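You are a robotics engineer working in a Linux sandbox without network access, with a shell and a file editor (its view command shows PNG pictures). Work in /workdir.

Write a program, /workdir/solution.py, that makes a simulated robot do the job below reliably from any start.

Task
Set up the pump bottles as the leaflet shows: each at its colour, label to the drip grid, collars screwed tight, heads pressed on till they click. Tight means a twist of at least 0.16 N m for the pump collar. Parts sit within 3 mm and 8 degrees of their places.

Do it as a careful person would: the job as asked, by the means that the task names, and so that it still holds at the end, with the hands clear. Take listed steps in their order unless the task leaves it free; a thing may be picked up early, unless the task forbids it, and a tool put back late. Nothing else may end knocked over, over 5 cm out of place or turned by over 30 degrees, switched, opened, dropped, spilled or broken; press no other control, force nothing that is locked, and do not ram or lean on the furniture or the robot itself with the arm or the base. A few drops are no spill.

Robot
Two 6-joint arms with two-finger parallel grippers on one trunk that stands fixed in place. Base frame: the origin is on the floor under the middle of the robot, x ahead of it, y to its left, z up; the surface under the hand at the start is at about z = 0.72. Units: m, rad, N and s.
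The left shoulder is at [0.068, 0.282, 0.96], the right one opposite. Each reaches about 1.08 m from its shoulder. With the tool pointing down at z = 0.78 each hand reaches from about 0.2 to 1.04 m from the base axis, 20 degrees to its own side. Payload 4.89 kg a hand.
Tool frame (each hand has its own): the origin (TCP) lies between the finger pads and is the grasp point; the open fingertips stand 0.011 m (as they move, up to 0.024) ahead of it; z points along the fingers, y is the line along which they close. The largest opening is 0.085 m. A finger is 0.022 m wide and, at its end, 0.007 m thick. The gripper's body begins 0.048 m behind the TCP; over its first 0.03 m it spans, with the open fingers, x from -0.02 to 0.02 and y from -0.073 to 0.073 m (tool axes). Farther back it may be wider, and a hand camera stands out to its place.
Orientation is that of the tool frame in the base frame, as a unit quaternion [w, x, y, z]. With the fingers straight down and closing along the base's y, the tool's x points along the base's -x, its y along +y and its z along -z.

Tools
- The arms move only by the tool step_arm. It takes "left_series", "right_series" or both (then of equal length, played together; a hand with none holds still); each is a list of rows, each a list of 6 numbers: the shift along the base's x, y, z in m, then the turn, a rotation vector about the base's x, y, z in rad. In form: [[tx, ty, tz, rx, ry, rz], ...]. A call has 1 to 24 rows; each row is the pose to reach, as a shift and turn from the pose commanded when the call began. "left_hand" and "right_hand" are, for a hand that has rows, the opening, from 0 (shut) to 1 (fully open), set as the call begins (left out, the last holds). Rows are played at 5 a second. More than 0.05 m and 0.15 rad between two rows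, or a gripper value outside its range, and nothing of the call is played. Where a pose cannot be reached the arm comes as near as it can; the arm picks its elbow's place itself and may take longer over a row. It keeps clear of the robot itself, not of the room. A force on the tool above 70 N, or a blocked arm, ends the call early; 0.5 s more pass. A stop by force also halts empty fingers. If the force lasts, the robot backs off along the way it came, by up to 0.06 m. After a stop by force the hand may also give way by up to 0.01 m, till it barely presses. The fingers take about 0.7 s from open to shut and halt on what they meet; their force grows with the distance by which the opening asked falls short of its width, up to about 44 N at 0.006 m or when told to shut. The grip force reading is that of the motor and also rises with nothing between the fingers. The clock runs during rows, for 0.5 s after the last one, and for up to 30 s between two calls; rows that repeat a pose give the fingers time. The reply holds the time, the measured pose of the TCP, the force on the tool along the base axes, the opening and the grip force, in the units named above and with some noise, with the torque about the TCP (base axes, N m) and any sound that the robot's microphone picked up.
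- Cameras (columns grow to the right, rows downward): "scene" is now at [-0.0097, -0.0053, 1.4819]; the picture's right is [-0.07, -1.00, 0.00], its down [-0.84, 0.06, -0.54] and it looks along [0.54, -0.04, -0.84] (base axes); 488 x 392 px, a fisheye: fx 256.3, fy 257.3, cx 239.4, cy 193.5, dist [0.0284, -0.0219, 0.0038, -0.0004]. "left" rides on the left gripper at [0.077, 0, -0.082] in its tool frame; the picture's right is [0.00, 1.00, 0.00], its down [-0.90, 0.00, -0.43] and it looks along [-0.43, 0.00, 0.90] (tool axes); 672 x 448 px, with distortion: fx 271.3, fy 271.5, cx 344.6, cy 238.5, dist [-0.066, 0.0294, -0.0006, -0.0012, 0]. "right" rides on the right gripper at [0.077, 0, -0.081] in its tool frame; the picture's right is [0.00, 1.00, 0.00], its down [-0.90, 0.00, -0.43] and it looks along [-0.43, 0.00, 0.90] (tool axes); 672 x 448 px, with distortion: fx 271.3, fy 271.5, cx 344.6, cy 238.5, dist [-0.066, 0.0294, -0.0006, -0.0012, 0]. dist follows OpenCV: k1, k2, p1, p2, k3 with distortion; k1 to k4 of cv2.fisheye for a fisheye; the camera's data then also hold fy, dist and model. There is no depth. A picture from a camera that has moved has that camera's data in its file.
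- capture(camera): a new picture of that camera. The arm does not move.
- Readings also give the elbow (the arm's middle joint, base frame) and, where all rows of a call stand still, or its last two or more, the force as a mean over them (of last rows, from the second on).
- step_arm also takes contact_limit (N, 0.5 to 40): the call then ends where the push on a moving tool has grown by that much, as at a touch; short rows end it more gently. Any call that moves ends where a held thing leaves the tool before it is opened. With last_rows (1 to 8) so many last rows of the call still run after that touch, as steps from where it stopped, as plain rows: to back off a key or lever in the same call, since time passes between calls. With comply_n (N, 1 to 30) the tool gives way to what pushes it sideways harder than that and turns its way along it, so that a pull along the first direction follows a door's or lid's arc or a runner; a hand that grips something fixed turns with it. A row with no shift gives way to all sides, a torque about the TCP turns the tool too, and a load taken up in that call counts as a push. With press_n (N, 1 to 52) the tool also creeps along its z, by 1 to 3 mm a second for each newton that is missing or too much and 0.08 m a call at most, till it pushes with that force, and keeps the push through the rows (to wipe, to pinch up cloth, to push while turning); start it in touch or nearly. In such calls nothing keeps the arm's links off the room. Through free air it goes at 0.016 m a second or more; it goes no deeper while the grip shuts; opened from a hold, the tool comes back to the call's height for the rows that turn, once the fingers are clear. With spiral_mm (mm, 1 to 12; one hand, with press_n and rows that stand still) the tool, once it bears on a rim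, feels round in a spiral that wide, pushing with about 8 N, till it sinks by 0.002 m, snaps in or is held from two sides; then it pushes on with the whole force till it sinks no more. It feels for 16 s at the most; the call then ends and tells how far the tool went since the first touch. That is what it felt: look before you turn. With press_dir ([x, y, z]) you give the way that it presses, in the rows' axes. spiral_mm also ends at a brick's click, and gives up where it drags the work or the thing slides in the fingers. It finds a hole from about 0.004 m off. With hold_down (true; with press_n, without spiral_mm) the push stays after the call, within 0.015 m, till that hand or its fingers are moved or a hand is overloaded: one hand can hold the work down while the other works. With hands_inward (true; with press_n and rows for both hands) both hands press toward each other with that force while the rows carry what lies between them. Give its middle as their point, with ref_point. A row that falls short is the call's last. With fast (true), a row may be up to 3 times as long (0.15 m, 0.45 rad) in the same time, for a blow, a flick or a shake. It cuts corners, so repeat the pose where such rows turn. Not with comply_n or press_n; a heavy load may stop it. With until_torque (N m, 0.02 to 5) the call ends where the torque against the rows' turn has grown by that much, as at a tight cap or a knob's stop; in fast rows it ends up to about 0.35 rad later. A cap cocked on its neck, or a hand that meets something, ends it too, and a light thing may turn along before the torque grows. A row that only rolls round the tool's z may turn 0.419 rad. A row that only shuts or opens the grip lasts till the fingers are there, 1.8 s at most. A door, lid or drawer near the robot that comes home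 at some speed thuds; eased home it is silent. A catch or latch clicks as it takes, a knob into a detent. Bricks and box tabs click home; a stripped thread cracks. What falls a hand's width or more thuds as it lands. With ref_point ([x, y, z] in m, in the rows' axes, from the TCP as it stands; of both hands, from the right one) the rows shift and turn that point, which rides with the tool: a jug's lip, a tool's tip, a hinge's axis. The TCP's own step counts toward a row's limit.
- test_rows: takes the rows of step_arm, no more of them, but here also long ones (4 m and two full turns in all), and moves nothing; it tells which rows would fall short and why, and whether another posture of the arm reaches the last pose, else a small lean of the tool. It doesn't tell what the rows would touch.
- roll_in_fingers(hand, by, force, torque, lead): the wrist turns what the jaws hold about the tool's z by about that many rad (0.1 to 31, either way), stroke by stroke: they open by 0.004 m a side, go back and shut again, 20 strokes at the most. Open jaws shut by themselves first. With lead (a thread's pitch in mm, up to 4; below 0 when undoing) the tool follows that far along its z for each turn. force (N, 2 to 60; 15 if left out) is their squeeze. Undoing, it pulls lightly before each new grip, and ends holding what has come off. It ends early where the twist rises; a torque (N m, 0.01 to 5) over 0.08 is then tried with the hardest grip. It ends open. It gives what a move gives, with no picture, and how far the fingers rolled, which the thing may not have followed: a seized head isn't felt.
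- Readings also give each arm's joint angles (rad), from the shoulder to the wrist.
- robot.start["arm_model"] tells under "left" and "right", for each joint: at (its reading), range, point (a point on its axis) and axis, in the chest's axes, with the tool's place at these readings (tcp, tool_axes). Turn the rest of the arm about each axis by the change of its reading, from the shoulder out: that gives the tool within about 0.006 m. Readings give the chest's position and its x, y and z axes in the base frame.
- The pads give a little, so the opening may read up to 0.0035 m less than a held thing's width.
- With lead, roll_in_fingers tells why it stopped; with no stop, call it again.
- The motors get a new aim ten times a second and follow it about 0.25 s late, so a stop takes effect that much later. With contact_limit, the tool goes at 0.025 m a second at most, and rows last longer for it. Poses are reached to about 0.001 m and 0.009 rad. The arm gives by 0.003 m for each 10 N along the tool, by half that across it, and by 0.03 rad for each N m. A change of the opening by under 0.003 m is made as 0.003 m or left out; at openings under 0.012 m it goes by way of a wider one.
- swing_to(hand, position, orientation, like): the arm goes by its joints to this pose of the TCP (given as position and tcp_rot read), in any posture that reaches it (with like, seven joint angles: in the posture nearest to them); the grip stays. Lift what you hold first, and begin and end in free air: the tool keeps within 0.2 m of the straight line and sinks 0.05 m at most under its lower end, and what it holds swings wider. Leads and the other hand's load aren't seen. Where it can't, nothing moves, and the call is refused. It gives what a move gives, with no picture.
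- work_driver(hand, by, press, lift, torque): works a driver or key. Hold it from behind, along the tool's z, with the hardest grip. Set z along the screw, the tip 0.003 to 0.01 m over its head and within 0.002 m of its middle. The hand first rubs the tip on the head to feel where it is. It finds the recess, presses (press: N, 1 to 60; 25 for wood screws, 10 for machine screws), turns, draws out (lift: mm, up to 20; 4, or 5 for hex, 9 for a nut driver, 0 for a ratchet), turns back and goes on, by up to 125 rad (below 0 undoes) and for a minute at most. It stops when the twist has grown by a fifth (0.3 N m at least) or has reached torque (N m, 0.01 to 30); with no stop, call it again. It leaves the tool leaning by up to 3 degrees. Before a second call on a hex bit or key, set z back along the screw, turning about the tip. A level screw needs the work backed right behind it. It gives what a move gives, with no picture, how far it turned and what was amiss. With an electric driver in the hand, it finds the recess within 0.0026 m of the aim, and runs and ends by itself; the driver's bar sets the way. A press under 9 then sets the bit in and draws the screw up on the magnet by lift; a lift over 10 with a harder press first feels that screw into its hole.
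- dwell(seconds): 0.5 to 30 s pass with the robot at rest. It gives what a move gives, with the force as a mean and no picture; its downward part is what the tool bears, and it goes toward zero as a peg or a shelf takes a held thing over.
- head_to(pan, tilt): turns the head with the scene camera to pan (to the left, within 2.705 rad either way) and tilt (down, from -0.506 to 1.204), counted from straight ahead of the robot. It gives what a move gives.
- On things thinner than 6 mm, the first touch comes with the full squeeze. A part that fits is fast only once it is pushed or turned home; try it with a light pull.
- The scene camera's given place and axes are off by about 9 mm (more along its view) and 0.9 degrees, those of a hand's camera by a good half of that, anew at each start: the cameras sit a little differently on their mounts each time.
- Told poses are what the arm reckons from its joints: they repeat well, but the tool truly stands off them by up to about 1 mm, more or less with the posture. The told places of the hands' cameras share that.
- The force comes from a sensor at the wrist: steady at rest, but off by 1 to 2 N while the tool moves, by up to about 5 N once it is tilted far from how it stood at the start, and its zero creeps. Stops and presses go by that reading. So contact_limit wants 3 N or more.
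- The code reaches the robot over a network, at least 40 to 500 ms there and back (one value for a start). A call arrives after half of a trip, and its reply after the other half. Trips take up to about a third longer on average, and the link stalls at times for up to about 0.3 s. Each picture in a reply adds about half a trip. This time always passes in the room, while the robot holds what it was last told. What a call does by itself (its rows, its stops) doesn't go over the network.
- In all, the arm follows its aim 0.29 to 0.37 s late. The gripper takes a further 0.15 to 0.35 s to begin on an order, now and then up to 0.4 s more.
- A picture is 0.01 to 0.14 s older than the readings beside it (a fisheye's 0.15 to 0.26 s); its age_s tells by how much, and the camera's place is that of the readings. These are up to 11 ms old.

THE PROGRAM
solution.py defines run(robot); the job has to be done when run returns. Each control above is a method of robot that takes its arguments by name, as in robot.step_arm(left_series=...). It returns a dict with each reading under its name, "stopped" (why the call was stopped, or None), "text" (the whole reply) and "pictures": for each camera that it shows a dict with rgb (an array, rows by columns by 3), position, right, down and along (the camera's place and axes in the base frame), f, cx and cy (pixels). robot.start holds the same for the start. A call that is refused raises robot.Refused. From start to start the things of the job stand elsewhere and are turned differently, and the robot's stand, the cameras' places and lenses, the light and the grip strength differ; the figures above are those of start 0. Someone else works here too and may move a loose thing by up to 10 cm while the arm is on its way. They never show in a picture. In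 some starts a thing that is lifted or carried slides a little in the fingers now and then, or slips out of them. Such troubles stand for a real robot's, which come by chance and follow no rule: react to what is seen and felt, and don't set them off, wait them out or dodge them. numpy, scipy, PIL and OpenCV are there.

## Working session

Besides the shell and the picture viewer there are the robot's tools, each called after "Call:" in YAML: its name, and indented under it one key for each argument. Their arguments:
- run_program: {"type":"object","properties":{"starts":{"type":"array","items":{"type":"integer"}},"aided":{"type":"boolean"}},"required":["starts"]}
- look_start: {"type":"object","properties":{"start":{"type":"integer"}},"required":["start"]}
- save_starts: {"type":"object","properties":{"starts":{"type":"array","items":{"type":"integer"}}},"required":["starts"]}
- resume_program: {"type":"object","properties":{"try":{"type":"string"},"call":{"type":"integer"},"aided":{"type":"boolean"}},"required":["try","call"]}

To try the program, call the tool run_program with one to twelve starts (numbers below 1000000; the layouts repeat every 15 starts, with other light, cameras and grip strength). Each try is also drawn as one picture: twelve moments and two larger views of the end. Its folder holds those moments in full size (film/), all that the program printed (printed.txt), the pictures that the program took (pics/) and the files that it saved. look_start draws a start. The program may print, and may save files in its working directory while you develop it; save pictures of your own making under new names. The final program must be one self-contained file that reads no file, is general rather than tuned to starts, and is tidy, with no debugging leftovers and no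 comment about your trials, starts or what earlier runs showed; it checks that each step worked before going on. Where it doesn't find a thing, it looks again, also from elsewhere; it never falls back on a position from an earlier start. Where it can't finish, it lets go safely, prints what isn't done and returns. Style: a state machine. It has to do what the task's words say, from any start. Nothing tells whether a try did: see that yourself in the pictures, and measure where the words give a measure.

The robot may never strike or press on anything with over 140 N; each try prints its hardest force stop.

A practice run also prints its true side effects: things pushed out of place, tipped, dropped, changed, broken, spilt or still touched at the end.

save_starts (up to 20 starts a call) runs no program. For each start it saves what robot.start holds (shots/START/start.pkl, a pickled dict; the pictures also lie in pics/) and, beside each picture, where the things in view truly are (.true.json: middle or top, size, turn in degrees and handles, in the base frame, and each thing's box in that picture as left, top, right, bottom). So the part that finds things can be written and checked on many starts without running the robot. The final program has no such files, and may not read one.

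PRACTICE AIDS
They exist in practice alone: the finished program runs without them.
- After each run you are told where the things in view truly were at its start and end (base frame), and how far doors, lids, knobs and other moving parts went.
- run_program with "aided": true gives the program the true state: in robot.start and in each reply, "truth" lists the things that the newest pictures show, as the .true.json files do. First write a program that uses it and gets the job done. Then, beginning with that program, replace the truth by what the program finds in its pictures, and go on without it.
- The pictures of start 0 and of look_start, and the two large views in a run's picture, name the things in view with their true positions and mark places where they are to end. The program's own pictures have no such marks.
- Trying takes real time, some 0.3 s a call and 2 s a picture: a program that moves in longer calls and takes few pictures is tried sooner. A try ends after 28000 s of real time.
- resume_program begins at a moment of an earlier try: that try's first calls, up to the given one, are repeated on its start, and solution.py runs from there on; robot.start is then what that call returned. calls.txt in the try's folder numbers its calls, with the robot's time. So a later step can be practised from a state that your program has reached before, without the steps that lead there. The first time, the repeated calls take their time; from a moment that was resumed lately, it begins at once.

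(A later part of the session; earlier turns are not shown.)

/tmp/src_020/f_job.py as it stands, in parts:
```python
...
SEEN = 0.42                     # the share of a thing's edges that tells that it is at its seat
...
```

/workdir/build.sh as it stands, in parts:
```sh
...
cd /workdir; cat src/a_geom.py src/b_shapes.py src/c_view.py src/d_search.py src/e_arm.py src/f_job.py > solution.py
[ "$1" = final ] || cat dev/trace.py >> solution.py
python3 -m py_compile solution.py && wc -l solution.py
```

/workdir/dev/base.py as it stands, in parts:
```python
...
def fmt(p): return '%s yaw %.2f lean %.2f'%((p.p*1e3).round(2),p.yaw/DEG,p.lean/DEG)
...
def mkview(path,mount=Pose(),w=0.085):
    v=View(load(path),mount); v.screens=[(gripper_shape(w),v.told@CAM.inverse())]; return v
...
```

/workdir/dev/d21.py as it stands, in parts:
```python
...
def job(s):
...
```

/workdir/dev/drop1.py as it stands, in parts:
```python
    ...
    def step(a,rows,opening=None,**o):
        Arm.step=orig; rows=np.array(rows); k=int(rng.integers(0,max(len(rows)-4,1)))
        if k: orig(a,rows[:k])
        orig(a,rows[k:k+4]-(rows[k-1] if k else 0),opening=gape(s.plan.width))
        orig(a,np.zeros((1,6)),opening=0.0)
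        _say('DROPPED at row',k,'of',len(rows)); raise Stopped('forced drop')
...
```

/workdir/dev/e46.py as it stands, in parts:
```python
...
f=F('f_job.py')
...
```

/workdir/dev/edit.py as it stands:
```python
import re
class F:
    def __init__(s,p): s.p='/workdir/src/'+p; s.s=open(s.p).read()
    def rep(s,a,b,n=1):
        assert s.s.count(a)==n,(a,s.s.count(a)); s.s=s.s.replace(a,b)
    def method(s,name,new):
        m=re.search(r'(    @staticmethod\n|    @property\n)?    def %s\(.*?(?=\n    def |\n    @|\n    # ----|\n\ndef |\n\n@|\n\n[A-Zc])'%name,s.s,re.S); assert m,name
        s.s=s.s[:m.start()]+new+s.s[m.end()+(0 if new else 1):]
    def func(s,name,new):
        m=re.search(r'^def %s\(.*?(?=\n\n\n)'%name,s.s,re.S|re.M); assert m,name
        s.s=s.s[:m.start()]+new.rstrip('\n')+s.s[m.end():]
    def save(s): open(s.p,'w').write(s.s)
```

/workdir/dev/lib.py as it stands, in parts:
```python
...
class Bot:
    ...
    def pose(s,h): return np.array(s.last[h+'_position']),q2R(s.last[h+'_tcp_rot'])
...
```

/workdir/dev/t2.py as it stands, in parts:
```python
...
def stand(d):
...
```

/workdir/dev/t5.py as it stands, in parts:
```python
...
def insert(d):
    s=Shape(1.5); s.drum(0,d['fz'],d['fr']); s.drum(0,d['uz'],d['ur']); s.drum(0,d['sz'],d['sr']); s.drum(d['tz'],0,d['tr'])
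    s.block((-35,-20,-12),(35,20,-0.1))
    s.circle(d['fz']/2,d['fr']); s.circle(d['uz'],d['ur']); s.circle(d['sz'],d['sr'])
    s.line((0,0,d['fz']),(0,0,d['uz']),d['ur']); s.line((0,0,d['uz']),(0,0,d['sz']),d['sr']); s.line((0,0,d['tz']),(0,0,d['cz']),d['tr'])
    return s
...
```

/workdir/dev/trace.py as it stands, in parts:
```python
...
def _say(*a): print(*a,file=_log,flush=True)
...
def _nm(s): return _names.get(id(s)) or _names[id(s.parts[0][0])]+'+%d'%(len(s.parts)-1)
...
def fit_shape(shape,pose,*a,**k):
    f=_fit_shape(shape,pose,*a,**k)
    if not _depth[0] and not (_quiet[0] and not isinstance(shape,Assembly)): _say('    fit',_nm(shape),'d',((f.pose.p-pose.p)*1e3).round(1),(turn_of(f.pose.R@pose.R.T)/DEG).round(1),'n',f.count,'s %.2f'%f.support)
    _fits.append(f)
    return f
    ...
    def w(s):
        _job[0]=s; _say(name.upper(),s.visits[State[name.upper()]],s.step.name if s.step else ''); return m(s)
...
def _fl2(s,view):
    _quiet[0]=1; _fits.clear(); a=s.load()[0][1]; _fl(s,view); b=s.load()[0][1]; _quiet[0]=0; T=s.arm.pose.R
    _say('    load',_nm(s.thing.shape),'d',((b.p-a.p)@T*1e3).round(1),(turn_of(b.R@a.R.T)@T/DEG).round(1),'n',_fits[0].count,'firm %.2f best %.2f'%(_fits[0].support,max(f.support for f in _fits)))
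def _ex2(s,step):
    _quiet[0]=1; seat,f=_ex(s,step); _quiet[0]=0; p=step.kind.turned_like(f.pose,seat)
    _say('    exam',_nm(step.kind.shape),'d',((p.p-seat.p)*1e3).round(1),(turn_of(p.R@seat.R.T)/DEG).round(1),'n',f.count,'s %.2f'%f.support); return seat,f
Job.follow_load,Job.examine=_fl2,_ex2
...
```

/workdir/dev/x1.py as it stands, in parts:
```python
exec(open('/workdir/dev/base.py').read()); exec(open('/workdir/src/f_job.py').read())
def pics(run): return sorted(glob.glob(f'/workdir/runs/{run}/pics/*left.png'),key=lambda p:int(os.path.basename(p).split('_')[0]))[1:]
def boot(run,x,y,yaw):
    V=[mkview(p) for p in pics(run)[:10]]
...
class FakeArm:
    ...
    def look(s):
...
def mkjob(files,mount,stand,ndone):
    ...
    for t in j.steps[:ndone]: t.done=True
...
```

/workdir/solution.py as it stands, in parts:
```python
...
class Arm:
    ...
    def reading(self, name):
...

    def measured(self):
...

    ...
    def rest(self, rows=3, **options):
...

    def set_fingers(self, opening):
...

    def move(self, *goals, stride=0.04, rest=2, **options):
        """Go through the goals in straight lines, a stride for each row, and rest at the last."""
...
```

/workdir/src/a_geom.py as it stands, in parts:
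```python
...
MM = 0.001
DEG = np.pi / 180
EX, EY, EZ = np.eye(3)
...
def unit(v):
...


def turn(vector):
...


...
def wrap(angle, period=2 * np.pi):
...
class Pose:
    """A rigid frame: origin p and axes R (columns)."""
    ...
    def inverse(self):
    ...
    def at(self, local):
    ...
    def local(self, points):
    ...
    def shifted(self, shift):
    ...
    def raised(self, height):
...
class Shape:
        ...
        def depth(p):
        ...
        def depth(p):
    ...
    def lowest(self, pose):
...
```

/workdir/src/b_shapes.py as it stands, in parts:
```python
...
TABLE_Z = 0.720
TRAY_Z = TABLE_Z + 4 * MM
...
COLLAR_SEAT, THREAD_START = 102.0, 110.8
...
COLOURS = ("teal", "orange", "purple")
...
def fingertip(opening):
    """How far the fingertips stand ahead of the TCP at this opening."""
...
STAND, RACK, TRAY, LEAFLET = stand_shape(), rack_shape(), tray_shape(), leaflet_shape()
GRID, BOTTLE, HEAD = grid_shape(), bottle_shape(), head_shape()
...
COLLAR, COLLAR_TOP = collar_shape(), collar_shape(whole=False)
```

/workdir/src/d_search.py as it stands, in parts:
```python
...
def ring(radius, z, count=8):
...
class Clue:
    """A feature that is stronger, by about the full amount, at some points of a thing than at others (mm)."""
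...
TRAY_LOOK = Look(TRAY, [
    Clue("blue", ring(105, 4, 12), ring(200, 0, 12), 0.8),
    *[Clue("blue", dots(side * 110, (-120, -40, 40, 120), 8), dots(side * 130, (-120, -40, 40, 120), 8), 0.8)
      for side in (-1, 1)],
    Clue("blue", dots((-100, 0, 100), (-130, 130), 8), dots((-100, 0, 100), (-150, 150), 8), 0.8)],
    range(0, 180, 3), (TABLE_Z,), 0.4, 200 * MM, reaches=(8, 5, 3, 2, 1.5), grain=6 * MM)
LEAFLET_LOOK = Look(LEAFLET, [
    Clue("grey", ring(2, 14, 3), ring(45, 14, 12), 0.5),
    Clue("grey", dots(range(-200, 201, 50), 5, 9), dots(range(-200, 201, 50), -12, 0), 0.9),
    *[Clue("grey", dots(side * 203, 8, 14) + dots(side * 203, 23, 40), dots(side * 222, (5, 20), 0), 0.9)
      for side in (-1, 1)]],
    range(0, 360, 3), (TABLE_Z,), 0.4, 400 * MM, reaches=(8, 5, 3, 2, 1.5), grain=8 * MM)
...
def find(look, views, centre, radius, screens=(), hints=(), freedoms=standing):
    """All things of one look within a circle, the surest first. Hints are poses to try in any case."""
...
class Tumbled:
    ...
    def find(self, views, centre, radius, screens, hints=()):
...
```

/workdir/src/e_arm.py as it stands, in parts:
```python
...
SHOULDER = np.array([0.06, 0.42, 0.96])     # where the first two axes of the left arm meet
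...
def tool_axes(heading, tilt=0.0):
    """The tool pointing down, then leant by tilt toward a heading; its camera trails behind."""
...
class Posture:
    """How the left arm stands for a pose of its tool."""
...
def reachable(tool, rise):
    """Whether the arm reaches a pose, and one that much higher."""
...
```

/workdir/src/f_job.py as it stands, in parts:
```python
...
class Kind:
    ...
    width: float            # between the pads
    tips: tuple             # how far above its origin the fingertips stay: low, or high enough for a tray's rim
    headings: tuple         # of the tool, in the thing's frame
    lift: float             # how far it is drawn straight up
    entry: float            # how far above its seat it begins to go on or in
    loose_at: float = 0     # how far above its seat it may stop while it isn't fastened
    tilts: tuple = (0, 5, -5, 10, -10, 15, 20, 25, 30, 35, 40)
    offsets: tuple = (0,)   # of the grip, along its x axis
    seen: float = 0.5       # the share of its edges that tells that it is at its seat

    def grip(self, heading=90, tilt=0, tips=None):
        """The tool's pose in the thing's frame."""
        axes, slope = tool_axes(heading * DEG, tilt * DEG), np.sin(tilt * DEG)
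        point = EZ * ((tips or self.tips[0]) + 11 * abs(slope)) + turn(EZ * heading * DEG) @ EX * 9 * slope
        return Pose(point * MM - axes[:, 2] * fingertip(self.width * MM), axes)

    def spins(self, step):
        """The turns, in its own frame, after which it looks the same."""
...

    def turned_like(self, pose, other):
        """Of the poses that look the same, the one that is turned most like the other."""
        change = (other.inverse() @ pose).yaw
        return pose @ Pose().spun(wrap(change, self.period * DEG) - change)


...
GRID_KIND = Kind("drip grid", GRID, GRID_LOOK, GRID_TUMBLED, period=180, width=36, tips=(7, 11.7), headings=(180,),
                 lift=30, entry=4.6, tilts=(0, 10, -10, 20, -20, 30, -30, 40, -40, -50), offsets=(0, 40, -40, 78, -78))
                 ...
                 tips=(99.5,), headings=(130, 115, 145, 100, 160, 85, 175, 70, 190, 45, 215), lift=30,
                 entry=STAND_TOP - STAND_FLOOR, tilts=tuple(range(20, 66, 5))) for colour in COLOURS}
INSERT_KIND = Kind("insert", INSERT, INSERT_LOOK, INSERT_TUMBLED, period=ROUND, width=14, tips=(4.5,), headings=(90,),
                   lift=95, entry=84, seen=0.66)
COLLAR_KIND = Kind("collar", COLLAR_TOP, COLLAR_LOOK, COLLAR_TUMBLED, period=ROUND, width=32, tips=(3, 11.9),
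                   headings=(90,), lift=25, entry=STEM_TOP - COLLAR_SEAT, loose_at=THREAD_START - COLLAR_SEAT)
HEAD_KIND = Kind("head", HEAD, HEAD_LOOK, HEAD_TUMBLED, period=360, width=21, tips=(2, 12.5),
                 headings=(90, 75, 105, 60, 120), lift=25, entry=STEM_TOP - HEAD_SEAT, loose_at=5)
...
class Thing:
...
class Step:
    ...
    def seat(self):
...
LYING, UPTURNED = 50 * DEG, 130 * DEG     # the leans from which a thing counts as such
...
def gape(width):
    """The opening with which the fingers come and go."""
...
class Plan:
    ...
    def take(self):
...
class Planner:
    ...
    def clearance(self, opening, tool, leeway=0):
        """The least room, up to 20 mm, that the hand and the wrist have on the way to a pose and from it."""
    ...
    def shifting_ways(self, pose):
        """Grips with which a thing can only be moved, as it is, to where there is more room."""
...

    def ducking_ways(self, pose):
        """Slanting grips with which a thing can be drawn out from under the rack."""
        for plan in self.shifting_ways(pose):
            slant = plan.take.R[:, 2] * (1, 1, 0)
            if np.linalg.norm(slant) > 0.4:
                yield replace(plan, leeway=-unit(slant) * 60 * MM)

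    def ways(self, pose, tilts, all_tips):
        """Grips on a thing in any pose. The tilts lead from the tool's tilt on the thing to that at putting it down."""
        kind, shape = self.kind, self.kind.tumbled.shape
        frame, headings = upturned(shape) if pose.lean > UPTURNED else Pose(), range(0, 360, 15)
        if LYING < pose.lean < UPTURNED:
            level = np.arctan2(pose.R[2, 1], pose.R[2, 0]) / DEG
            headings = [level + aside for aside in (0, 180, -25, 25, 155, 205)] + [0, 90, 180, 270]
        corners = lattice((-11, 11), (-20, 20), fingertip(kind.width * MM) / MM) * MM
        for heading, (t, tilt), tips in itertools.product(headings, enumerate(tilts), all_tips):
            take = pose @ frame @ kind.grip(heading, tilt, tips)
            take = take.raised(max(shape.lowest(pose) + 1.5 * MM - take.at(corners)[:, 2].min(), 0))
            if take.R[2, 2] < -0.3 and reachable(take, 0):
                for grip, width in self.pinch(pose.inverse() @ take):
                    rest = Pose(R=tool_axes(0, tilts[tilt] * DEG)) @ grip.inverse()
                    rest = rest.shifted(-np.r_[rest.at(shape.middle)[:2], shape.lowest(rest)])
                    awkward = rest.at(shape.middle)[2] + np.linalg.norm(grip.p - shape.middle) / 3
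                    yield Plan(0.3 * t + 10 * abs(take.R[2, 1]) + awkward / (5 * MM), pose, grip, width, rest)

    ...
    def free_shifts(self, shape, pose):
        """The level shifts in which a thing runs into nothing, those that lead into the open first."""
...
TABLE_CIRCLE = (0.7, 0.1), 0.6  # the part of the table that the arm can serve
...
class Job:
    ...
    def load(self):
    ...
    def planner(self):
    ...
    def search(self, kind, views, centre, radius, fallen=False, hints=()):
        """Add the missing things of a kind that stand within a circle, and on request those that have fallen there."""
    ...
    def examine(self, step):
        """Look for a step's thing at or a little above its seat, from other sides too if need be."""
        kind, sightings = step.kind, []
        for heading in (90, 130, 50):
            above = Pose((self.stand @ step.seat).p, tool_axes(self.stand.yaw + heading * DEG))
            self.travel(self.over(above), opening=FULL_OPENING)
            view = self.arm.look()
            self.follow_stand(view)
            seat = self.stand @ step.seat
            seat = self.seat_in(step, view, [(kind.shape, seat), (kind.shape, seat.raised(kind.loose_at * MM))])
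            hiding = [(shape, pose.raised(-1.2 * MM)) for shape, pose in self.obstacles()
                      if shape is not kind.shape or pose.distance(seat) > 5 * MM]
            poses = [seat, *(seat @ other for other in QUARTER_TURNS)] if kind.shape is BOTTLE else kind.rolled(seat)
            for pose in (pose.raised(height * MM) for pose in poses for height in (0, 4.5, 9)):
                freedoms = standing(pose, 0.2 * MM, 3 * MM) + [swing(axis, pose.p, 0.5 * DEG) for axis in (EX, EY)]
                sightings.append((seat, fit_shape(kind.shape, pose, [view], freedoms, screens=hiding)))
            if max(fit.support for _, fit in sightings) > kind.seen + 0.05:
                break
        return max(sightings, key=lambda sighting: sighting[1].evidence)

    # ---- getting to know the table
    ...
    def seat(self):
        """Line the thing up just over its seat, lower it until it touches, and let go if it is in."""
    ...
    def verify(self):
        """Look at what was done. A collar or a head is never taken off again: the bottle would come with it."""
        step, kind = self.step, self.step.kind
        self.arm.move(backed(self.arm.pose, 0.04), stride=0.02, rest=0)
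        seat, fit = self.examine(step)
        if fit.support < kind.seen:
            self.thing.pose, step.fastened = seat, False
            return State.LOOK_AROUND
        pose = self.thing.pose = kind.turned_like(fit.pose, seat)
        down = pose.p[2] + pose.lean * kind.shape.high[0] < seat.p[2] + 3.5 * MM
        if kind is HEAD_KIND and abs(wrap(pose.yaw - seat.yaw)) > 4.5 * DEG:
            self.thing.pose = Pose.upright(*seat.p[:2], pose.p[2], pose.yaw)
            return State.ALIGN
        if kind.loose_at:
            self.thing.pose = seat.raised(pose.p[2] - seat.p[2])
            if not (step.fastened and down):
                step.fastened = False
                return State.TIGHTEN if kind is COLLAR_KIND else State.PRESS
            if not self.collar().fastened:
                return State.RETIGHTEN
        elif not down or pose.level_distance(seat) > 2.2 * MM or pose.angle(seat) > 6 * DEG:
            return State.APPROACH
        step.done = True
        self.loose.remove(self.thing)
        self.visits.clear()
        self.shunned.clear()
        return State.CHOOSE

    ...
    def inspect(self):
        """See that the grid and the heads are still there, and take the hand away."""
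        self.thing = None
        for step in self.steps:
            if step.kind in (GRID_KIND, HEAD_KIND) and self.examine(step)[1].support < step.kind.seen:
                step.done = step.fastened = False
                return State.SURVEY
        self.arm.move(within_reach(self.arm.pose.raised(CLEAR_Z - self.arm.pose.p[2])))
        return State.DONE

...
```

```bash
cd /workdir && cat > dev/x5.py <<'E'
exec(open('/workdir/dev/x1.py').read().split("if __name__")[0])
V,fit=boot('052_start103',0.71,0.115,-115); m=V[0].mount
j=mkjob([],m,fit.pose,3)
j.furniture=[(look.shape,f.pose) for look,n in ((TRAY_LOOK,2),(LEAFLET_LOOK,1)) for f in find(look,V[:6],*TABLE_CIRCLE)[:n]]
W=[mkview(f'/workdir/runs/052_start103/pics/{n}_left.png',m) for n in (107,109,111)]
j.search(j.step.kind,W,np.array([1.026,0.356,0.75]),0.24,fallen=True)
t=j.loose[0]; print(fmt(t.pose),t.pose.R.round(2),t.middle)
pickle.dump(((m.p,m.R),(j.stand.p,j.stand.R),[(s is TRAY,p.p,p.R) for s,p in j.furniture],(t.pose.p,t.pose.R)),open('/tmp/x5.pkl','wb'))
E
python3 dev/x5.py; cat > dev/x6.py <<'E'
exec(open('/workdir/dev/x1.py').read().split("if __name__")[0])
m,st,fu,tp=pickle.load(open('/tmp/x5.pkl','rb'))
j=mkjob([],Pose(*m),Pose(*st),3); j.furniture=[(TRAY if a else LEAFLET,Pose(p,R)) for a,p,R in fu]
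j.thing=Thing(j.step.kind,Pose(*tp),True); j.loose=[j.thing]; P=j.planner(); pose=j.thing.pose
if __name__=='__main__':
  for pl in P.shifting_ways(pose):
    T=pl.take; print('h%.0f t%.0f'%(np.arctan2(T.R[1,2],T.R[0,2])/DEG,180-T.lean/DEG),(pl.grip.at(EZ*0.02)*1e3).round(),'w%.1f'%(pl.width*1e3),reachable(T,0.03),'clear %.1f'%(P.clearance(gape(pl.width),T)*1e3))
  for tips in (8,14,20):
    for t in (30,40,45,50,55,60,65):
      for h in (45,30,15):
        a=tool_axes(h*DEG,t*DEG); T=Pose(pose.at(EZ*tips*MM)-a[:,2]*0.02,a); p=Posture(T)
        print('tips',tips,'t',t,'h',h,'%.3f %.3f'%(p.stretch,Posture(T.raised(0.03)).stretch),'%.0f'%(P.clearance(0.054,T)*1e3),end=' | ')
      print()
E
python3 dev/x6.py
```

```text
[1056.85  378.92  758.74] yaw -128.86 lean 100.88 [[ 0.14  0.76  0.63]
 [ 0.13 -0.65  0.75]
 [ 0.98 -0.02 -0.19]] [1.09282225 0.42181423 0.74798107]
tips 8 t 30 h 45 0.816 0.816 20 | tips 8 t 30 h 30 0.795 0.795 20 | tips 8 t 30 h 15 0.781 0.781 20 | 
tips 8 t 40 h 45 0.801 0.800 20 | tips 8 t 40 h 30 0.776 0.774 20 | tips 8 t 40 h 15 0.758 0.756 20 | 
tips 8 t 45 h 45 0.797 0.795 20 | tips 8 t 45 h 30 0.770 0.767 20 | tips 8 t 45 h 15 0.750 0.747 20 | 
tips 8 t 50 h 45 0.796 0.792 12 | tips 8 t 50 h 30 0.766 0.763 12 | tips 8 t 50 h 15 0.745 0.741 12 | 
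tips 8 t 55 h 45 0.797 0.793 1 | tips 8 t 55 h 30 0.765 0.761 1 | tips 8 t 55 h 15 0.742 0.738 1 | 
tips 8 t 60 h 45 0.801 0.796 -10 | tips 8 t 60 h 30 0.768 0.762 -10 | tips 8 t 60 h 15 0.743 0.737 -10 | 
tips 8 t 65 h 45 0.808 0.802 -22 | tips 8 t 65 h 30 0.773 0.767 -21 | tips 8 t 65 h 15 0.746 0.740 -22 | 
tips 14 t 30 h 45 0.819 0.819 20 | tips 14 t 30 h 30 0.799 0.798 20 | tips 14 t 30 h 15 0.785 0.784 20 | 
tips 14 t 40 h 45 0.804 0.803 20 | tips 14 t 40 h 30 0.779 0.777 20 | tips 14 t 40 h 15 0.761 0.759 20 | 
tips 14 t 45 h 45 0.800 0.798 20 | tips 14 t 45 h 30 0.773 0.770 20 | tips 14 t 45 h 15 0.753 0.750 20 | 
tips 14 t 50 h 45 0.799 0.796 11 | tips 14 t 50 h 30 0.769 0.766 11 | tips 14 t 50 h 15 0.748 0.744 11 | 
tips 14 t 55 h 45 0.800 0.796 -0 | tips 14 t 55 h 30 0.769 0.764 -0 | tips 14 t 55 h 15 0.746 0.741 -0 | 
tips 14 t 60 h 45 0.804 0.799 -11 | tips 14 t 60 h 30 0.771 0.766 -11 | tips 14 t 60 h 15 0.746 0.741 -11 | 
tips 14 t 65 h 45 0.811 0.805 -22 | tips 14 t 65 h 30 0.776 0.770 -22 | tips 14 t 65 h 15 0.750 0.743 -23 | 
tips 20 t 30 h 45 0.823 0.822 20 | tips 20 t 30 h 30 0.802 0.802 20 | tips 20 t 30 h 15 0.788 0.788 20 | 
tips 20 t 40 h 45 0.808 0.806 20 | tips 20 t 40 h 30 0.782 0.781 20 | tips 20 t 40 h 15 0.765 0.763 20 | 
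tips 20 t 45 h 45 0.804 0.801 20 | tips 20 t 45 h 30 0.776 0.773 20 | tips 20 t 45 h 15 0.757 0.754 20 | 
tips 20 t 50 h 45 0.802 0.799 10 | tips 20 t 50 h 30 0.773 0.769 10 | tips 20 t 50 h 15 0.752 0.748 10 | 
tips 20 t 55 h 45 0.803 0.799 -1 | tips 20 t 55 h 30 0.772 0.768 -1 | tips 20 t 55 h 15 0.749 0.745 -1 | 
tips 20 t 60 h 45 0.807 0.802 -12 | tips 20 t 60 h 30 0.774 0.769 -12 | tips 20 t 60 h 15 0.750 0.744 -12 | 
tips 20 t 65 h 45 0.814 0.808 -23 | tips 20 t 65 h 30 0.780 0.773 -23 | tips 20 t 65 h 15 0.753 0.747 -23 | 
```

```bash
cd /workdir && cat > dev/mkx.sh <<'E'
#!/bin/sh
# mkx.sh FILE: solution.py = library + experiment
cat /workdir/src/[a-f]_*.py "$1" > /workdir/solution.py
E
chmod +x dev/mkx.sh; cat > dev/y1.py <<'E'

def run(robot):
    class S: pass
    arm=Arm.__new__(Arm); arm.robot,arm.side,arm.reply=robot,'left',robot.start; arm.pose=arm.measured()
    def say(t): print(t,(arm.pose.p*1e3).round(1),'lean %.1f'%(180-arm.pose.lean/DEG),'o%.1f'%(arm.opening*1e3),arm.reading('ft_force'),arm.reply['stopped'],[l for l in arm.reply['text'].split('\n') if 'heard' in l])
    say('start')
    arm.set_fingers(0); say('shut')
    try: arm.move(arm.pose.raised(0.03),stride=15*MM,rest=0)
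    except Stopped: pass
    say('lift'); robot.capture(camera='left'); arm.rest(); say('rest'); robot.capture(camera='left')
E
dev/mkx.sh dev/y1.py
```

```text
(no output)
```

Call:
resume_program:
  try: "052_start103"
  call: 79

```text
start 103: the program ran to its end; ended at 219 s after 5 calls; force stops 0; side effects: none; picture: runs/054_start103/film.png
truly, at the start (base frame, m): bamboo bottle stand middle [0.71, 0.115, 0.74], turned -115.0 degrees; teal bottle middle [0.975, 0.304, 0.781], turned -135.0 degrees; pump insert middle [0.568, -0.101, 0.786], turned -135.0 degrees; orange bottle middle [0.924, 0.253, 0.781], turned -135.0 degrees; pump insert middle [0.522, -0.147, 0.786], turned -135.0 degrees; purple bottle middle [1.026, 0.356, 0.781], turned -135.0 degrees; pump insert middle [0.476, -0.193, 0.786], turned -135.0 degrees; drip grid middle [0.889, 0.389, 0.731], turned -135.0 degrees; pump collar middle [0.506, -0.035, 0.732], turned -135.0 degrees; pump head middle [0.45, 0.021, 0.733], turned -135.0 degrees; pump collar middle [0.458, -0.083, 0.732], turned -135.0 degrees; pump head middle [0.402, -0.027, 0.733], turned -135.0 degrees; pump collar middle [0.41, -0.132, 0.732], turned -135.0 degrees; pump head middle [0.354, -0.075, 0.733], turned -135.0 degrees; pump parts tray middle [0.462, -0.087, 0.766], turned -135.0 degrees; pump bottle leaflet middle [0.884, -0.097, 0.853], turned -130.0 degrees
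truly, at the end (base frame, m): bamboo bottle stand middle [0.71, 0.115, 0.74], turned -115.0 degrees; teal bottle middle [0.771, 0.169, 0.789], turned -116.0 degrees; pump insert middle [0.568, -0.101, 0.786], turned -135.0 degrees; orange bottle middle [0.74, 0.102, 0.789], turned -115.0 degrees; pump insert middle [0.522, -0.147, 0.786], turned -135.0 degrees; purple bottle middle [1.026, 0.358, 0.781], turned -138.0 degrees; pump insert middle [0.476, -0.193, 0.786], turned -135.0 degrees; drip grid middle [0.672, 0.134, 0.739], turned -115.0 degrees; pump collar middle [0.506, -0.035, 0.732], turned -135.0 degrees; pump head middle [0.45, 0.021, 0.733], turned -135.0 degrees; pump collar middle [0.458, -0.083, 0.732], turned -135.0 degrees; pump head middle [0.402, -0.027, 0.733], turned -135.0 degrees; pump collar middle [0.41, -0.132, 0.732], turned -135.0 degrees; pump head middle [0.354, -0.075, 0.733], turned -135.0 degrees; empty bottle tray middle [0.932, 0.347, 0.728], turned -135.0 degrees
start [1021.3  356.7  848.4] lean 20.0 o33.3 [-0.1 -0.3 -0.2] None []
shut [1021.3  356.7  848.5] lean 20.0 o23.7 [-0.2  0.  -0.4] None []
lift [1021.3  356.8  878.2] lean 20.0 o0.0 [-0.4 -1.1 -0.5] stopped in row 3 (left hand): the held thing left the tool; the commanded pose is now the measured one []
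rest [1021.2  356.8  878. ] lean 20.0 o0.0 [-0.7 -0.8 -0.1] None []
```

```bash
cd /workdir && sed -i 's/raised(0.03),stride/raised(0.0299),stride/' dev/y1.py && dev/mkx.sh dev/y1.py
```

```text
(no output)
```

Call:
resume_program:
  try: "052_start103"
  call: 80

```text
start 103: the program ran to its end; ended at 220 s after 5 calls; force stops 0; side effects: pb purple is still touched; picture: runs/055_start103/film.png
truly, at the start (base frame, m): bamboo bottle stand middle [0.71, 0.115, 0.74], turned -115.0 degrees; teal bottle middle [0.975, 0.304, 0.781], turned -135.0 degrees; pump insert middle [0.568, -0.101, 0.786], turned -135.0 degrees; orange bottle middle [0.924, 0.253, 0.781], turned -135.0 degrees; pump insert middle [0.522, -0.147, 0.786], turned -135.0 degrees; purple bottle middle [1.026, 0.356, 0.781], turned -135.0 degrees; pump insert middle [0.476, -0.193, 0.786], turned -135.0 degrees; drip grid middle [0.889, 0.389, 0.731], turned -135.0 degrees; pump collar middle [0.506, -0.035, 0.732], turned -135.0 degrees; pump head middle [0.45, 0.021, 0.733], turned -135.0 degrees; pump collar middle [0.458, -0.083, 0.732], turned -135.0 degrees; pump head middle [0.402, -0.027, 0.733], turned -135.0 degrees; pump collar middle [0.41, -0.132, 0.732], turned -135.0 degrees; pump head middle [0.354, -0.075, 0.733], turned -135.0 degrees; pump parts tray middle [0.462, -0.087, 0.766], turned -135.0 degrees; pump bottle leaflet middle [0.884, -0.097, 0.853], turned -130.0 degrees
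truly, at the end (base frame, m): bamboo bottle stand middle [0.71, 0.115, 0.74], turned -115.0 degrees; teal bottle middle [0.771, 0.169, 0.789], turned -116.0 degrees; pump insert middle [0.568, -0.101, 0.786], turned -135.0 degrees; orange bottle middle [0.74, 0.102, 0.789], turned -115.0 degrees; pump insert middle [0.522, -0.147, 0.786], turned -135.0 degrees; purple bottle middle [1.026, 0.356, 0.811], turned -135.0 degrees; pump insert middle [0.476, -0.193, 0.786], turned -135.0 degrees; drip grid middle [0.672, 0.134, 0.739], turned -115.0 degrees; pump collar middle [0.506, -0.035, 0.732], turned -135.0 degrees; pump head middle [0.45, 0.021, 0.733], turned -135.0 degrees; pump collar middle [0.458, -0.083, 0.732], turned -135.0 degrees; pump head middle [0.402, -0.027, 0.733], turned -135.0 degrees; pump collar middle [0.41, -0.132, 0.732], turned -135.0 degrees; pump head middle [0.354, -0.075, 0.733], turned -135.0 degrees; empty bottle tray middle [0.932, 0.347, 0.728], turned -135.0 degrees
start [1021.3  356.7  848.5] lean 20.0 o23.7 [-0.2  0.  -0.4] None []
shut [1021.3  356.7  848.5] lean 20.0 o23.7 [ 0.   0.  -0.1] None []
lift [1021.3  356.7  878.4] lean 20.0 o23.7 [ 0.  -0.7 -0.8] None []
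rest [1021.1  356.8  877.9] lean 20.0 o23.7 [ 0.  -0.9 -1.3] None []
```

```bash
cd /workdir && cat > dev/y2.py <<'E'

def run(robot):
    arm=Arm.__new__(Arm); arm.robot,arm.side,arm.reply=robot,'left',robot.start; arm.pose=arm.measured()
    def say(t): print(t,(arm.pose.p*1e3).round(1),'lean %.1f'%(180-arm.pose.lean/DEG),'o%.1f'%(arm.opening*1e3),arm.reading('ft_force'),arm.reply['stopped'],[l for l in arm.reply['text'].split('\n') if 'heard' in l])
    ahead=unit(arm.pose.R[:,2]*(1,1,0))
    arm.move(arm.pose.raised(13*MM).shifted(ahead*FWD*MM)); say('up')
    arm.set_fingers(0); say('shut'); arm.rest(6); say('rest'); robot.capture(camera='left')
    arm.set_fingers(0.04); arm.move(arm.pose.raised(0.04))
FWD=0
E
dev/mkx.sh dev/y2.py
```

```text
(no output)
```

Call:
resume_program:
  try: "052_start103"
  call: 79

```text
start 103: the program ran to its end; ended at 222 s after 6 calls; force stops 0; side effects: none; picture: runs/056_start103/film.png
truly, at the start (base frame, m): bamboo bottle stand middle [0.71, 0.115, 0.74], turned -115.0 degrees; teal bottle middle [0.975, 0.304, 0.781], turned -135.0 degrees; pump insert middle [0.568, -0.101, 0.786], turned -135.0 degrees; orange bottle middle [0.924, 0.253, 0.781], turned -135.0 degrees; pump insert middle [0.522, -0.147, 0.786], turned -135.0 degrees; purple bottle middle [1.026, 0.356, 0.781], turned -135.0 degrees; pump insert middle [0.476, -0.193, 0.786], turned -135.0 degrees; drip grid middle [0.889, 0.389, 0.731], turned -135.0 degrees; pump collar middle [0.506, -0.035, 0.732], turned -135.0 degrees; pump head middle [0.45, 0.021, 0.733], turned -135.0 degrees; pump collar middle [0.458, -0.083, 0.732], turned -135.0 degrees; pump head middle [0.402, -0.027, 0.733], turned -135.0 degrees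; pump collar middle [0.41, -0.132, 0.732], turned -135.0 degrees; pump head middle [0.354, -0.075, 0.733], turned -135.0 degrees; pump parts tray middle [0.462, -0.087, 0.766], turned -135.0 degrees; pump bottle leaflet middle [0.884, -0.097, 0.853], turned -130.0 degrees
truly, at the end (base frame, m): bamboo bottle stand middle [0.71, 0.115, 0.74], turned -115.0 degrees; teal bottle middle [0.771, 0.169, 0.789], turned -116.0 degrees; pump insert middle [0.568, -0.101, 0.786], turned -135.0 degrees; orange bottle middle [0.74, 0.102, 0.789], turned -115.0 degrees; pump insert middle [0.522, -0.147, 0.786], turned -135.0 degrees; purple bottle middle [1.026, 0.356, 0.781], turned -135.0 degrees; pump insert middle [0.476, -0.193, 0.786], turned -135.0 degrees; drip grid middle [0.672, 0.134, 0.739], turned -115.0 degrees; pump collar middle [0.506, -0.035, 0.732], turned -135.0 degrees; pump head middle [0.45, 0.021, 0.733], turned -135.0 degrees; pump collar middle [0.458, -0.083, 0.732], turned -135.0 degrees; pump head middle [0.402, -0.027, 0.733], turned -135.0 degrees; pump collar middle [0.41, -0.132, 0.732], turned -135.0 degrees; pump head middle [0.354, -0.075, 0.733], turned -135.0 degrees; empty bottle tray middle [0.932, 0.347, 0.728], turned -135.0 degrees
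up [1021.3  356.7  861.4] lean 20.0 o33.3 [ 0.2 -0.2 -0.8] None []
shut [1020.9  356.7  861. ] lean 20.0 o0.0 [-0.4 -0.3  0.5] None []
rest [1020.9  356.7  861. ] lean 20.0 o0.0 [ 0.  -0.1  0. ] None []
```

```bash
cd /workdir && cat > dev/y2.py <<'E'

def run(robot):
    arm=Arm.__new__(Arm); arm.robot,arm.side,arm.reply=robot,'left',robot.start; arm.pose=arm.measured()
    ahead=unit(arm.pose.R[:,2]*(1,1,0)); base=arm.pose
    def where():
        t=robot.capture(camera='left')['truth']; t=t['things'] if isinstance(t,dict) else t
        return [(x['centre'],x['yaw'],x['tilt']) for x in t if 'purple' in x['name']]
    for fwd in (5,0):
      for h in (12.3,11.8,11.3,10.8,10.3,9.5):
        arm.move(base.raised(h*MM).shifted(ahead*fwd*MM))
        arm.set_fingers(0); arm.rest(4); o=arm.opening
        arm.set_fingers(0.033); w=where(); print(fwd,h,'o%.1f'%(o*1e3),w)
        if not w or w[0][2]>5 or abs(w[0][0][0]-1.026)>0.004: return
E
dev/mkx.sh dev/y2.py
```

```text
(no output)
```

Call:
resume_program:
  try: "052_start103"
  call: 79
  aided: true

```text
start 103: the program ran to its end; ended at 297 s after 60 calls; force stops 0; side effects: none; picture: runs/057_start103/film.png
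truly, at the start (base frame, m): bamboo bottle stand middle [0.71, 0.115, 0.74], turned -115.0 degrees; teal bottle middle [0.975, 0.304, 0.781], turned -135.0 degrees; pump insert middle [0.568, -0.101, 0.786], turned -135.0 degrees; orange bottle middle [0.924, 0.253, 0.781], turned -135.0 degrees; pump insert middle [0.522, -0.147, 0.786], turned -135.0 degrees; purple bottle middle [1.026, 0.356, 0.781], turned -135.0 degrees; pump insert middle [0.476, -0.193, 0.786], turned -135.0 degrees; drip grid middle [0.889, 0.389, 0.731], turned -135.0 degrees; pump collar middle [0.506, -0.035, 0.732], turned -135.0 degrees; pump head middle [0.45, 0.021, 0.733], turned -135.0 degrees; pump collar middle [0.458, -0.083, 0.732], turned -135.0 degrees; pump head middle [0.402, -0.027, 0.733], turned -135.0 degrees; pump collar middle [0.41, -0.132, 0.732], turned -135.0 degrees; pump head middle [0.354, -0.075, 0.733], turned -135.0 degrees; pump parts tray middle [0.462, -0.087, 0.766], turned -135.0 degrees; pump bottle leaflet middle [0.884, -0.097, 0.853], turned -130.0 degrees
truly, at the end (base frame, m): bamboo bottle stand middle [0.71, 0.115, 0.74], turned -115.0 degrees; teal bottle middle [0.771, 0.169, 0.789], turned -116.0 degrees; pump insert middle [0.568, -0.101, 0.786], turned -135.0 degrees; orange bottle middle [0.74, 0.102, 0.789], turned -115.0 degrees; pump insert middle [0.522, -0.147, 0.786], turned -135.0 degrees; purple bottle middle [1.025, 0.354, 0.781], turned -133.0 degrees; pump insert middle [0.476, -0.193, 0.786], turned -135.0 degrees; drip grid middle [0.672, 0.134, 0.739], turned -115.0 degrees; pump collar middle [0.506, -0.035, 0.732], turned -135.0 degrees; pump head middle [0.45, 0.021, 0.733], turned -135.0 degrees; pump collar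 middle [0.458, -0.083, 0.732], turned -135.0 degrees; pump head middle [0.402, -0.027, 0.733], turned -135.0 degrees; pump collar middle [0.41, -0.132, 0.732], turned -135.0 degrees; pump head middle [0.354, -0.075, 0.733], turned -135.0 degrees; empty bottle tray middle [0.932, 0.346, 0.728], turned -135.0 degrees
5 12.3 o23.2 [([1.026, 0.356, 0.781], -135.0, 0)]
5 11.8 o23.2 [([1.026, 0.356, 0.781], -135.0, 0)]
5 11.3 o23.7 [([1.025, 0.356, 0.781], -135.0, 0)]
5 10.8 o23.7 [([1.025, 0.356, 0.781], -135.0, 0)]
5 10.3 o23.7 [([1.025, 0.356, 0.781], -136.0, 0)]
5 9.5 o23.7 [([1.025, 0.356, 0.781], -136.0, 0)]
0 12.3 o0.0 [([1.025, 0.355, 0.781], -134.0, 0)]
0 11.8 o23.7 [([1.025, 0.355, 0.781], -134.0, 0)]
0 11.3 o0.0 [([1.025, 0.355, 0.781], -132.0, 0)]
0 10.8 o23.7 [([1.025, 0.355, 0.781], -132.0, 0)]
0 10.3 o23.2 [([1.025, 0.354, 0.781], -132.0, 0)]
0 9.5 o23.7 [([1.025, 0.354, 0.781], -133.0, 0)]
```

```bash
cd /workdir && cat > dev/e60.py <<'E'
import sys; sys.path.insert(0,'dev')
from edit import F
f=F('f_job.py')
f.rep('''    seen: float = 0.5       # the share of its edges that tells that it is at its seat
''','''    overlap: float = 0      # how far at least slanting fingertips reach past its axis, so as not to squeeze it out
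    down_at: float = 3.5    # how far above its seat it may seem to be when it is in
    mark: Clue = None       # the clue that tells it from its empty seat, if its look's first one doesn't
''')
f.rep('''        point = EZ * ((tips or self.tips[0]) + 11 * abs(slope)) + turn(EZ * heading * DEG) @ EX * 9 * slope
''','''        past = turn(EZ * heading * DEG) @ EX * np.sign(slope) * max(9 * abs(slope), self.overlap)
        point = EZ * ((tips or self.tips[0]) + 11 * abs(slope)) + past
''')
f.rep('''    def turned_like(self, pose, other):''','''    def shows(self, view, fit):
        """Whether a fit at its seat is borne out by its edges alone, or by them and its colour."""
        return fit.support > (0.38 if (self.mark or self.look.clues[0]).at(view, fit.pose) > 0.5 else 0.7)

    def turned_like(self, pose, other):''')
f.rep('''tilts=tuple(range(20, 66, 5))) for colour in COLOURS}''','''tilts=tuple(range(20, 66, 5)), overlap=7.5) for colour in COLOURS}''')
f.rep('lift=95, entry=84, seen=0.66)','lift=95, entry=84, down_at=6)')
f.rep('''loose_at=THREAD_START - COLLAR_SEAT)
''','''loose_at=THREAD_START - COLLAR_SEAT,
                   mark=Clue("grey", ring(13.5, 17), [], 1.5))
''')
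f.rep('''        """Look for a step's thing at or a little above its seat, from other sides too if need be."""''',
'''        """Look for a step's thing at or just above its seat, from other sides too; gives the seat and a fit or None."""''')
f.rep('''                sightings.append((seat, fit_shape(kind.shape, pose, [view], freedoms, screens=hiding)))
            if max(fit.support for _, fit in sightings) > kind.seen + 0.05:
                break
        return max(sightings, key=lambda sighting: sighting[1].evidence)
''','''                fit = fit_shape(kind.shape, pose, [view], freedoms, screens=hiding)
                if kind.shows(view, fit):
                    sightings.append((seat, fit))
            if any(fit.support > 0.55 for _, fit in sightings):
                break
        return max(sightings, key=lambda sighting: sighting[1].evidence, default=(seat, None))
''')
f.rep('        if fit.support < kind.seen:\n','        if fit is None:\n')
f.rep('< seat.p[2] + 3.5 * MM','< seat.p[2] + kind.down_at * MM')
f.rep('self.examine(step)[1].support < step.kind.seen:','self.examine(step)[1] is None:')
f.save()
t=open('dev/trace.py').read()
t=t.replace("""_quiet[0]=0; p=step.kind.turned_like(f.pose,seat)
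""","""_quiet[0]=0
    if f is None: _say('    exam',_nm(step.kind.shape),'NOT SEEN s 0.00'); return seat,f
    p=step.kind.turned_like(f.pose,seat)
""")
open('dev/trace.py','w').write(t)
E
python3 dev/e60.py && cat > dev/x7.py <<'E'
exec(open('/workdir/dev/x1.py').read().split("if __name__")[0])
V,fit=boot('052_start106',0.684,0.075,-117); m=V[0].mount
for ns in ((176,178,180),(178,178,178),(180,180,180),(156,156,156)):
    j=mkjob([f'/workdir/runs/052_start106/pics/{n}_left.png' for n in ns],m,fit.pose,6); seat,ft=j.examine(j.step); print(ns,ft and (ft.support,(ft.pose.p-seat.p)*1e3),len(j.arm.files))
E
python3 dev/x7.py
```

```text
(176, 178, 180) (np.float64(0.6391752577319587), array([-0.16204727, -0.30776603,  0.89391197])) 2
(178, 178, 178) (np.float64(0.45), array([ 0.04993311, -0.26734301, -0.38389998])) 0
(180, 180, 180) (np.float64(0.5), array([-0.17919685, -0.05561597,  3.94366532])) 0
(156, 156, 156) None 0
```

```bash
cd /workdir && cat > dev/e61.py <<'E'
import sys; sys.path.insert(0,'dev')
from edit import F
f=F('f_job.py')
f.method('ducking_ways','''    def ducking_ways(self, pose):
        """Slanting grips, also with the very tips, with which a thing can be drawn out from under the rack."""
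        tilts = {tilt: tilt for tilt in (25, 32, 38, 43, -45, -55)}
        for plan in self.ways(pose, tilts, self.kind.tips, 5) if pose.lean < LYING else self.shifting_ways(pose):
            back = -unit(plan.take.R[:, 2] * (1, 1, 0))
            for short in (0, 6) if plan.take.R[2, 2] > -0.92 else ():
                grip = pose.inverse() @ plan.take.shifted(back * short * MM)
                yield replace(plan, cost=plan.cost + short, grip=grip, leeway=back * 60 * MM)
''')
f.rep('def ways(self, pose, tilts, all_tips):','def ways(self, pose, tilts, all_tips, step=15):')
f.rep('else Pose(), range(0, 360, 15)','else Pose(), range(0, 360, step)')
f.save()
E
python3 dev/e61.py; cat > dev/x8.py <<'E'
# Monte Carlo: collars moved toward the rack
__name__='x'; exec(open('/workdir/dev/d21.py').read())
rng=np.random.default_rng(int(sys.argv[1]))
def drag(P,shape,pose):
    for tilt,shift,aside in itertools.product((30,38,45,-50,-60),P.free_shifts(shape,pose)[:24],(0,10,-10,20,-20,30,-30)):
        touch=pose.at(EZ*17*MM)+unit(shift)*8*MM
        axes=tool_axes(np.arctan2(shift[1],shift[0])+(aside+180*(tilt>0))*DEG,tilt*DEG)
        start=Pose(touch+EZ*2*MM,axes)@Pose((-11*MM*np.sign(tilt),0,-fingertip(0)))
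        if reachable(start,0.04) and reachable(start.shifted(shift),0.1) and P.clearance(0,start,shift)>2*MM: return tilt,round(np.linalg.norm(shift),3)
n=0;tot=0
while n<int(sys.argv[2]):
    s=rng.integers(15); j=job(s)
    if not j.rack(): continue
    rack=j.rack()[0][1]; cols=[t for t in j.loose if t.kind is COLLAR_KIND]
    if len(cols)<3: continue
    side=np.sign(rack.local(cols[0].pose.p)[1])
    for st in j.steps[:9]: st.done=True
    c=cols[rng.integers(3)]
    j.loose=[t for t in j.loose if t.kind is HEAD_KIND or t is c]
    j.step,j.thing=j.steps[9],c; P=j.planner(); p0=c.pose
    while True:
        c.pose=p0.shifted(turn(EZ*rng.uniform(0,6.283))@EX*rng.uniform(0.03,float(sys.argv[3])))
        if not any((np.abs(t.local(c.pose.p))<TRAY.high)[:2].all() for t in P.trays) or COLLAR.depth(c.pose.local(P.points)).max()>-2*MM: continue
        tot+=1; l=rack.local(c.pose.p)*1e3
        if l[1]*side<30: break
    n+=1; t0=time.time(); pl=P.plan(c.pose); t1=time.time(); d=None if pl else drag(P,COLLAR,c.pose)
    print(s,'along %.0f across %.0f'%(l[0],l[1]*side),pl and '%s t%.0f r%.0f c%.0f'%('duck' if np.any(pl.leeway) else 'aside' if pl.rest else 'usual',np.sign(pl.take.R[2,0])*-(180-pl.take.lean/DEG),pl.room*1e3,pl.cost),'%.0fs'%(t1-t0),'drag',d,'%.0fs'%(time.time()-t1),flush=True)
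print('share',n/tot)
E
export OMP_NUM_THREADS=1; (python3 dev/x8.py 1 18 0.1 > /tmp/a.txt & python3 dev/x8.py 2 14 0.13 > /tmp/b.txt; wait); cat /tmp/a.txt /tmp/b.txt
```

```text
7 along -55 across 9 duck t-55 r3 c18 16s drag None 0s
1 along 68 across 27 duck t-55 r9 c8 8s drag None 0s
9 along -50 across 12 duck t43 r3 c14 22s drag None 0s
8 along -59 across -2 duck t-45 r1 c22 17s drag None 0s
2 along 45 across 15 duck t38 r7 c6 7s drag None 0s
5 along 15 across 20 duck t32 r11 c4 3s drag None 0s
3 along 24 across 3 duck t-55 r8 c9 9s drag None 0s
3 along 48 across 19 duck t-55 r9 c8 9s drag None 0s
14 along -33 across 13 duck t38 r10 c4 3s drag None 0s
6 along 48 across 16 duck t-55 r9 c9 8s drag None 0s
6 along -31 across 24 duck t32 r14 c3 2s drag None 0s
0 along -51 across 6 duck t43 r1 c18 15s drag None 0s
9 along 50 across -1 duck t43 r4 c18 11s drag None 0s
10 along -15 across 11 duck t38 r9 c5 4s drag None 0s
10 along 26 across 2 duck t-55 r11 c7 9s drag None 0s
8 along 30 across 5 duck t-55 r9 c8 8s drag None 0s
0 along 51 across 17 duck t-55 r6 c12 11s drag None 0s
4 along 39 across 25 duck t32 r14 c4 3s drag None 0s
share 0.11538461538461539
12 along -53 across -3 duck t43 r1 c25 15s drag None 0s
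6 along 9 across 17 duck t32 r11 c4 2s drag None 0s
7 along 22 across 13 duck t38 r9 c5 4s drag None 0s
1 along -21 across 20 duck t32 r11 c4 2s drag None 0s
5 along -58 across -18 None 18s drag None 7s
3 along -37 across 12 duck t38 r10 c4 3s drag None 0s
8 along -22 across 10 duck t38 r8 c6 6s drag None 0s
12 along -15 across -5 duck t43 r2 c15 12s drag None 0s
12 along 45 across 29 duck t25 r10 c4 2s drag None 0s
12 along 24 across 19 duck t32 r10 c4 3s drag None 0s
10 along -54 across 26 duck t38 r5 c9 11s drag None 0s
7 along 46 across -30 None 9s drag None 5s
8 along 60 across 14 duck t-55 r5 c20 13s drag None 0s
10 along 44 across -24 duck t-45 r10 c5 5s drag None 0s
share 0.18181818181818182
```

```bash
cd /workdir && cat > dev/x9.py <<'E'
# Monte Carlo: bottles toppled where they stood
__name__='x'; exec(open('/workdir/dev/d21.py').read())
rng=np.random.default_rng(0); res=Counter()
for s in map(int,sys.argv[1:]):
    j=job(s); B=sorted([t for t in j.loose if t.kind.shape is BOTTLE],key=lambda t:np.linalg.norm(t.pose.p-SHOULDER))
    if len(B)<3: continue
    trays=[p for sh,p in j.furniture if sh is TRAY and np.linalg.norm(p.p[:2]-B[1].pose.p[:2])<0.15]
    if not trays: j.furniture.append((TRAY,B[1].pose@Pose((0,-0.06,-0.004)))); trays=[j.furniture[-1][1]]
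    tray=trays[0]; j.steps[0].done=True; j.loose=[t for t in j.loose if t.kind is not GRID_KIND]; out=[]
    for b in B:
        j.step=[st for st in j.steps if st.kind is b.kind][0]; j.thing=b; p0=b.pose; P=j.planner()
        for q in (90,180):
            yaw=p0.yaw+(q+rng.uniform(-12,12))*DEG; d=turn(EZ*yaw)@EX; foot=p0.p+d*rng.uniform(25,35)*MM
            sd=[x for x in range(-10,99) if not (np.abs(tray.local(foot+d*x*MM))[:2]<(0.118,0.138)).all()]
            a=0 if not sd else -np.arcsin(15.5/(96-sd[0])) if sd[0]<50 else np.arcsin(11.5/sd[0])
            pose=Pose(foot,turn(EZ*yaw)@turn(EY*(np.pi/2-a))); pose=pose.raised((TABLE_Z if a<0 else TRAY_Z)-BOTTLE.lowest(pose))
            t0=time.time(); pl=P.plan(pose)
            k='none' if not pl else 'swivel' if getattr(pl,'swivel',0) else 'ok'; res[k]+=1
            out.append('%.0f/%.0f:%s(%.0fs)'%(np.linalg.norm((foot-SHOULDER)[:2])*1e3,wrap(yaw)/DEG,k,time.time()-t0))
        j.step.done=True; j.loose.remove(b)
    print(s,*out,flush=True)
print(res)
E
export OMP_NUM_THREADS=1; (python3 dev/x9.py 0 1 2 3 4 5 6 7 > /tmp/a.txt & python3 dev/x9.py 8 9 10 11 12 13 14 > /tmp/b.txt; wait); cat /tmp/a.txt /tmp/b.txt
```

```text
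0 966/-36:ok(1s) 957/40:ok(1s) 1008/-31:none(0s) 994/54:none(0s) 1045/-38:none(0s) 1029/59:none(0s)
1 908/-35:ok(1s) 895/52:ok(2s) 949/-35:none(0s) 940/41:ok(1s) 981/-55:ok(0s) 981/50:none(0s)
2 965/-46:ok(1s) 956/53:none(0s) 1012/-45:none(0s) 1004/46:none(0s) 1056/-58:none(0s) 1055/42:none(0s)
3 993/-44:none(0s) 979/56:none(0s) 1034/-42:none(0s) 1029/48:none(0s) 1083/-47:none(0s) 1083/39:none(0s)
4 879/-50:ok(1s) 866/57:ok(2s) 917/-31:ok(1s) 912/46:ok(1s) 965/-41:ok(3s) 959/44:ok(3s)
5 898/-52:ok(1s) 898/30:none(1s) 943/-55:ok(4s) 945/33:none(1s) 985/-53:ok(0s) 988/43:none(10s)
6 912/-49:ok(1s) 901/42:ok(2s) 957/-45:none(4s) 943/53:ok(1s) 1000/-42:none(11s) 997/43:none(0s)
7 976/-48:none(0s) 964/49:ok(1s) 1012/-55:none(0s) 1003/54:none(0s) 1053/-58:none(0s) 1046/56:none(0s)
Counter({'none': 28, 'ok': 20})
8 939/-36:ok(1s) 928/40:ok(1s) 979/-31:none(0s) 962/54:ok(1s) 1014/-38:none(0s) 996/59:none(0s)
9 971/-39:none(2s) 961/48:ok(0s) 1017/-39:none(0s) 1010/37:none(0s) 1052/-59:none(0s) 1054/46:none(0s)
10 866/-43:ok(1s) 859/56:none(1s) 915/-42:ok(0s) 908/49:ok(1s) 960/-55:none(23s) 961/45:ok(0s)
11 1014/-34:none(0s) 989/66:none(0s) 1038/-32:none(0s) 1024/58:none(0s) 1074/-37:none(0s) 1065/49:none(0s)
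12 947/-57:ok(4s) 933/50:ok(1s) 984/-38:none(1s) 978/39:ok(0s) 1031/-48:none(0s) 1023/37:none(0s)
13 902/-47:ok(1s) 902/35:none(1s) 946/-50:ok(3s) 947/38:none(1s) 987/-48:ok(0s) 990/48:none(8s)
14 914/-49:ok(0s) 905/42:ok(1s) 961/-45:none(0s) 950/53:none(1s) 1009/-42:none(0s) 1008/43:none(0s)
Counter({'none': 26, 'ok': 16})
```

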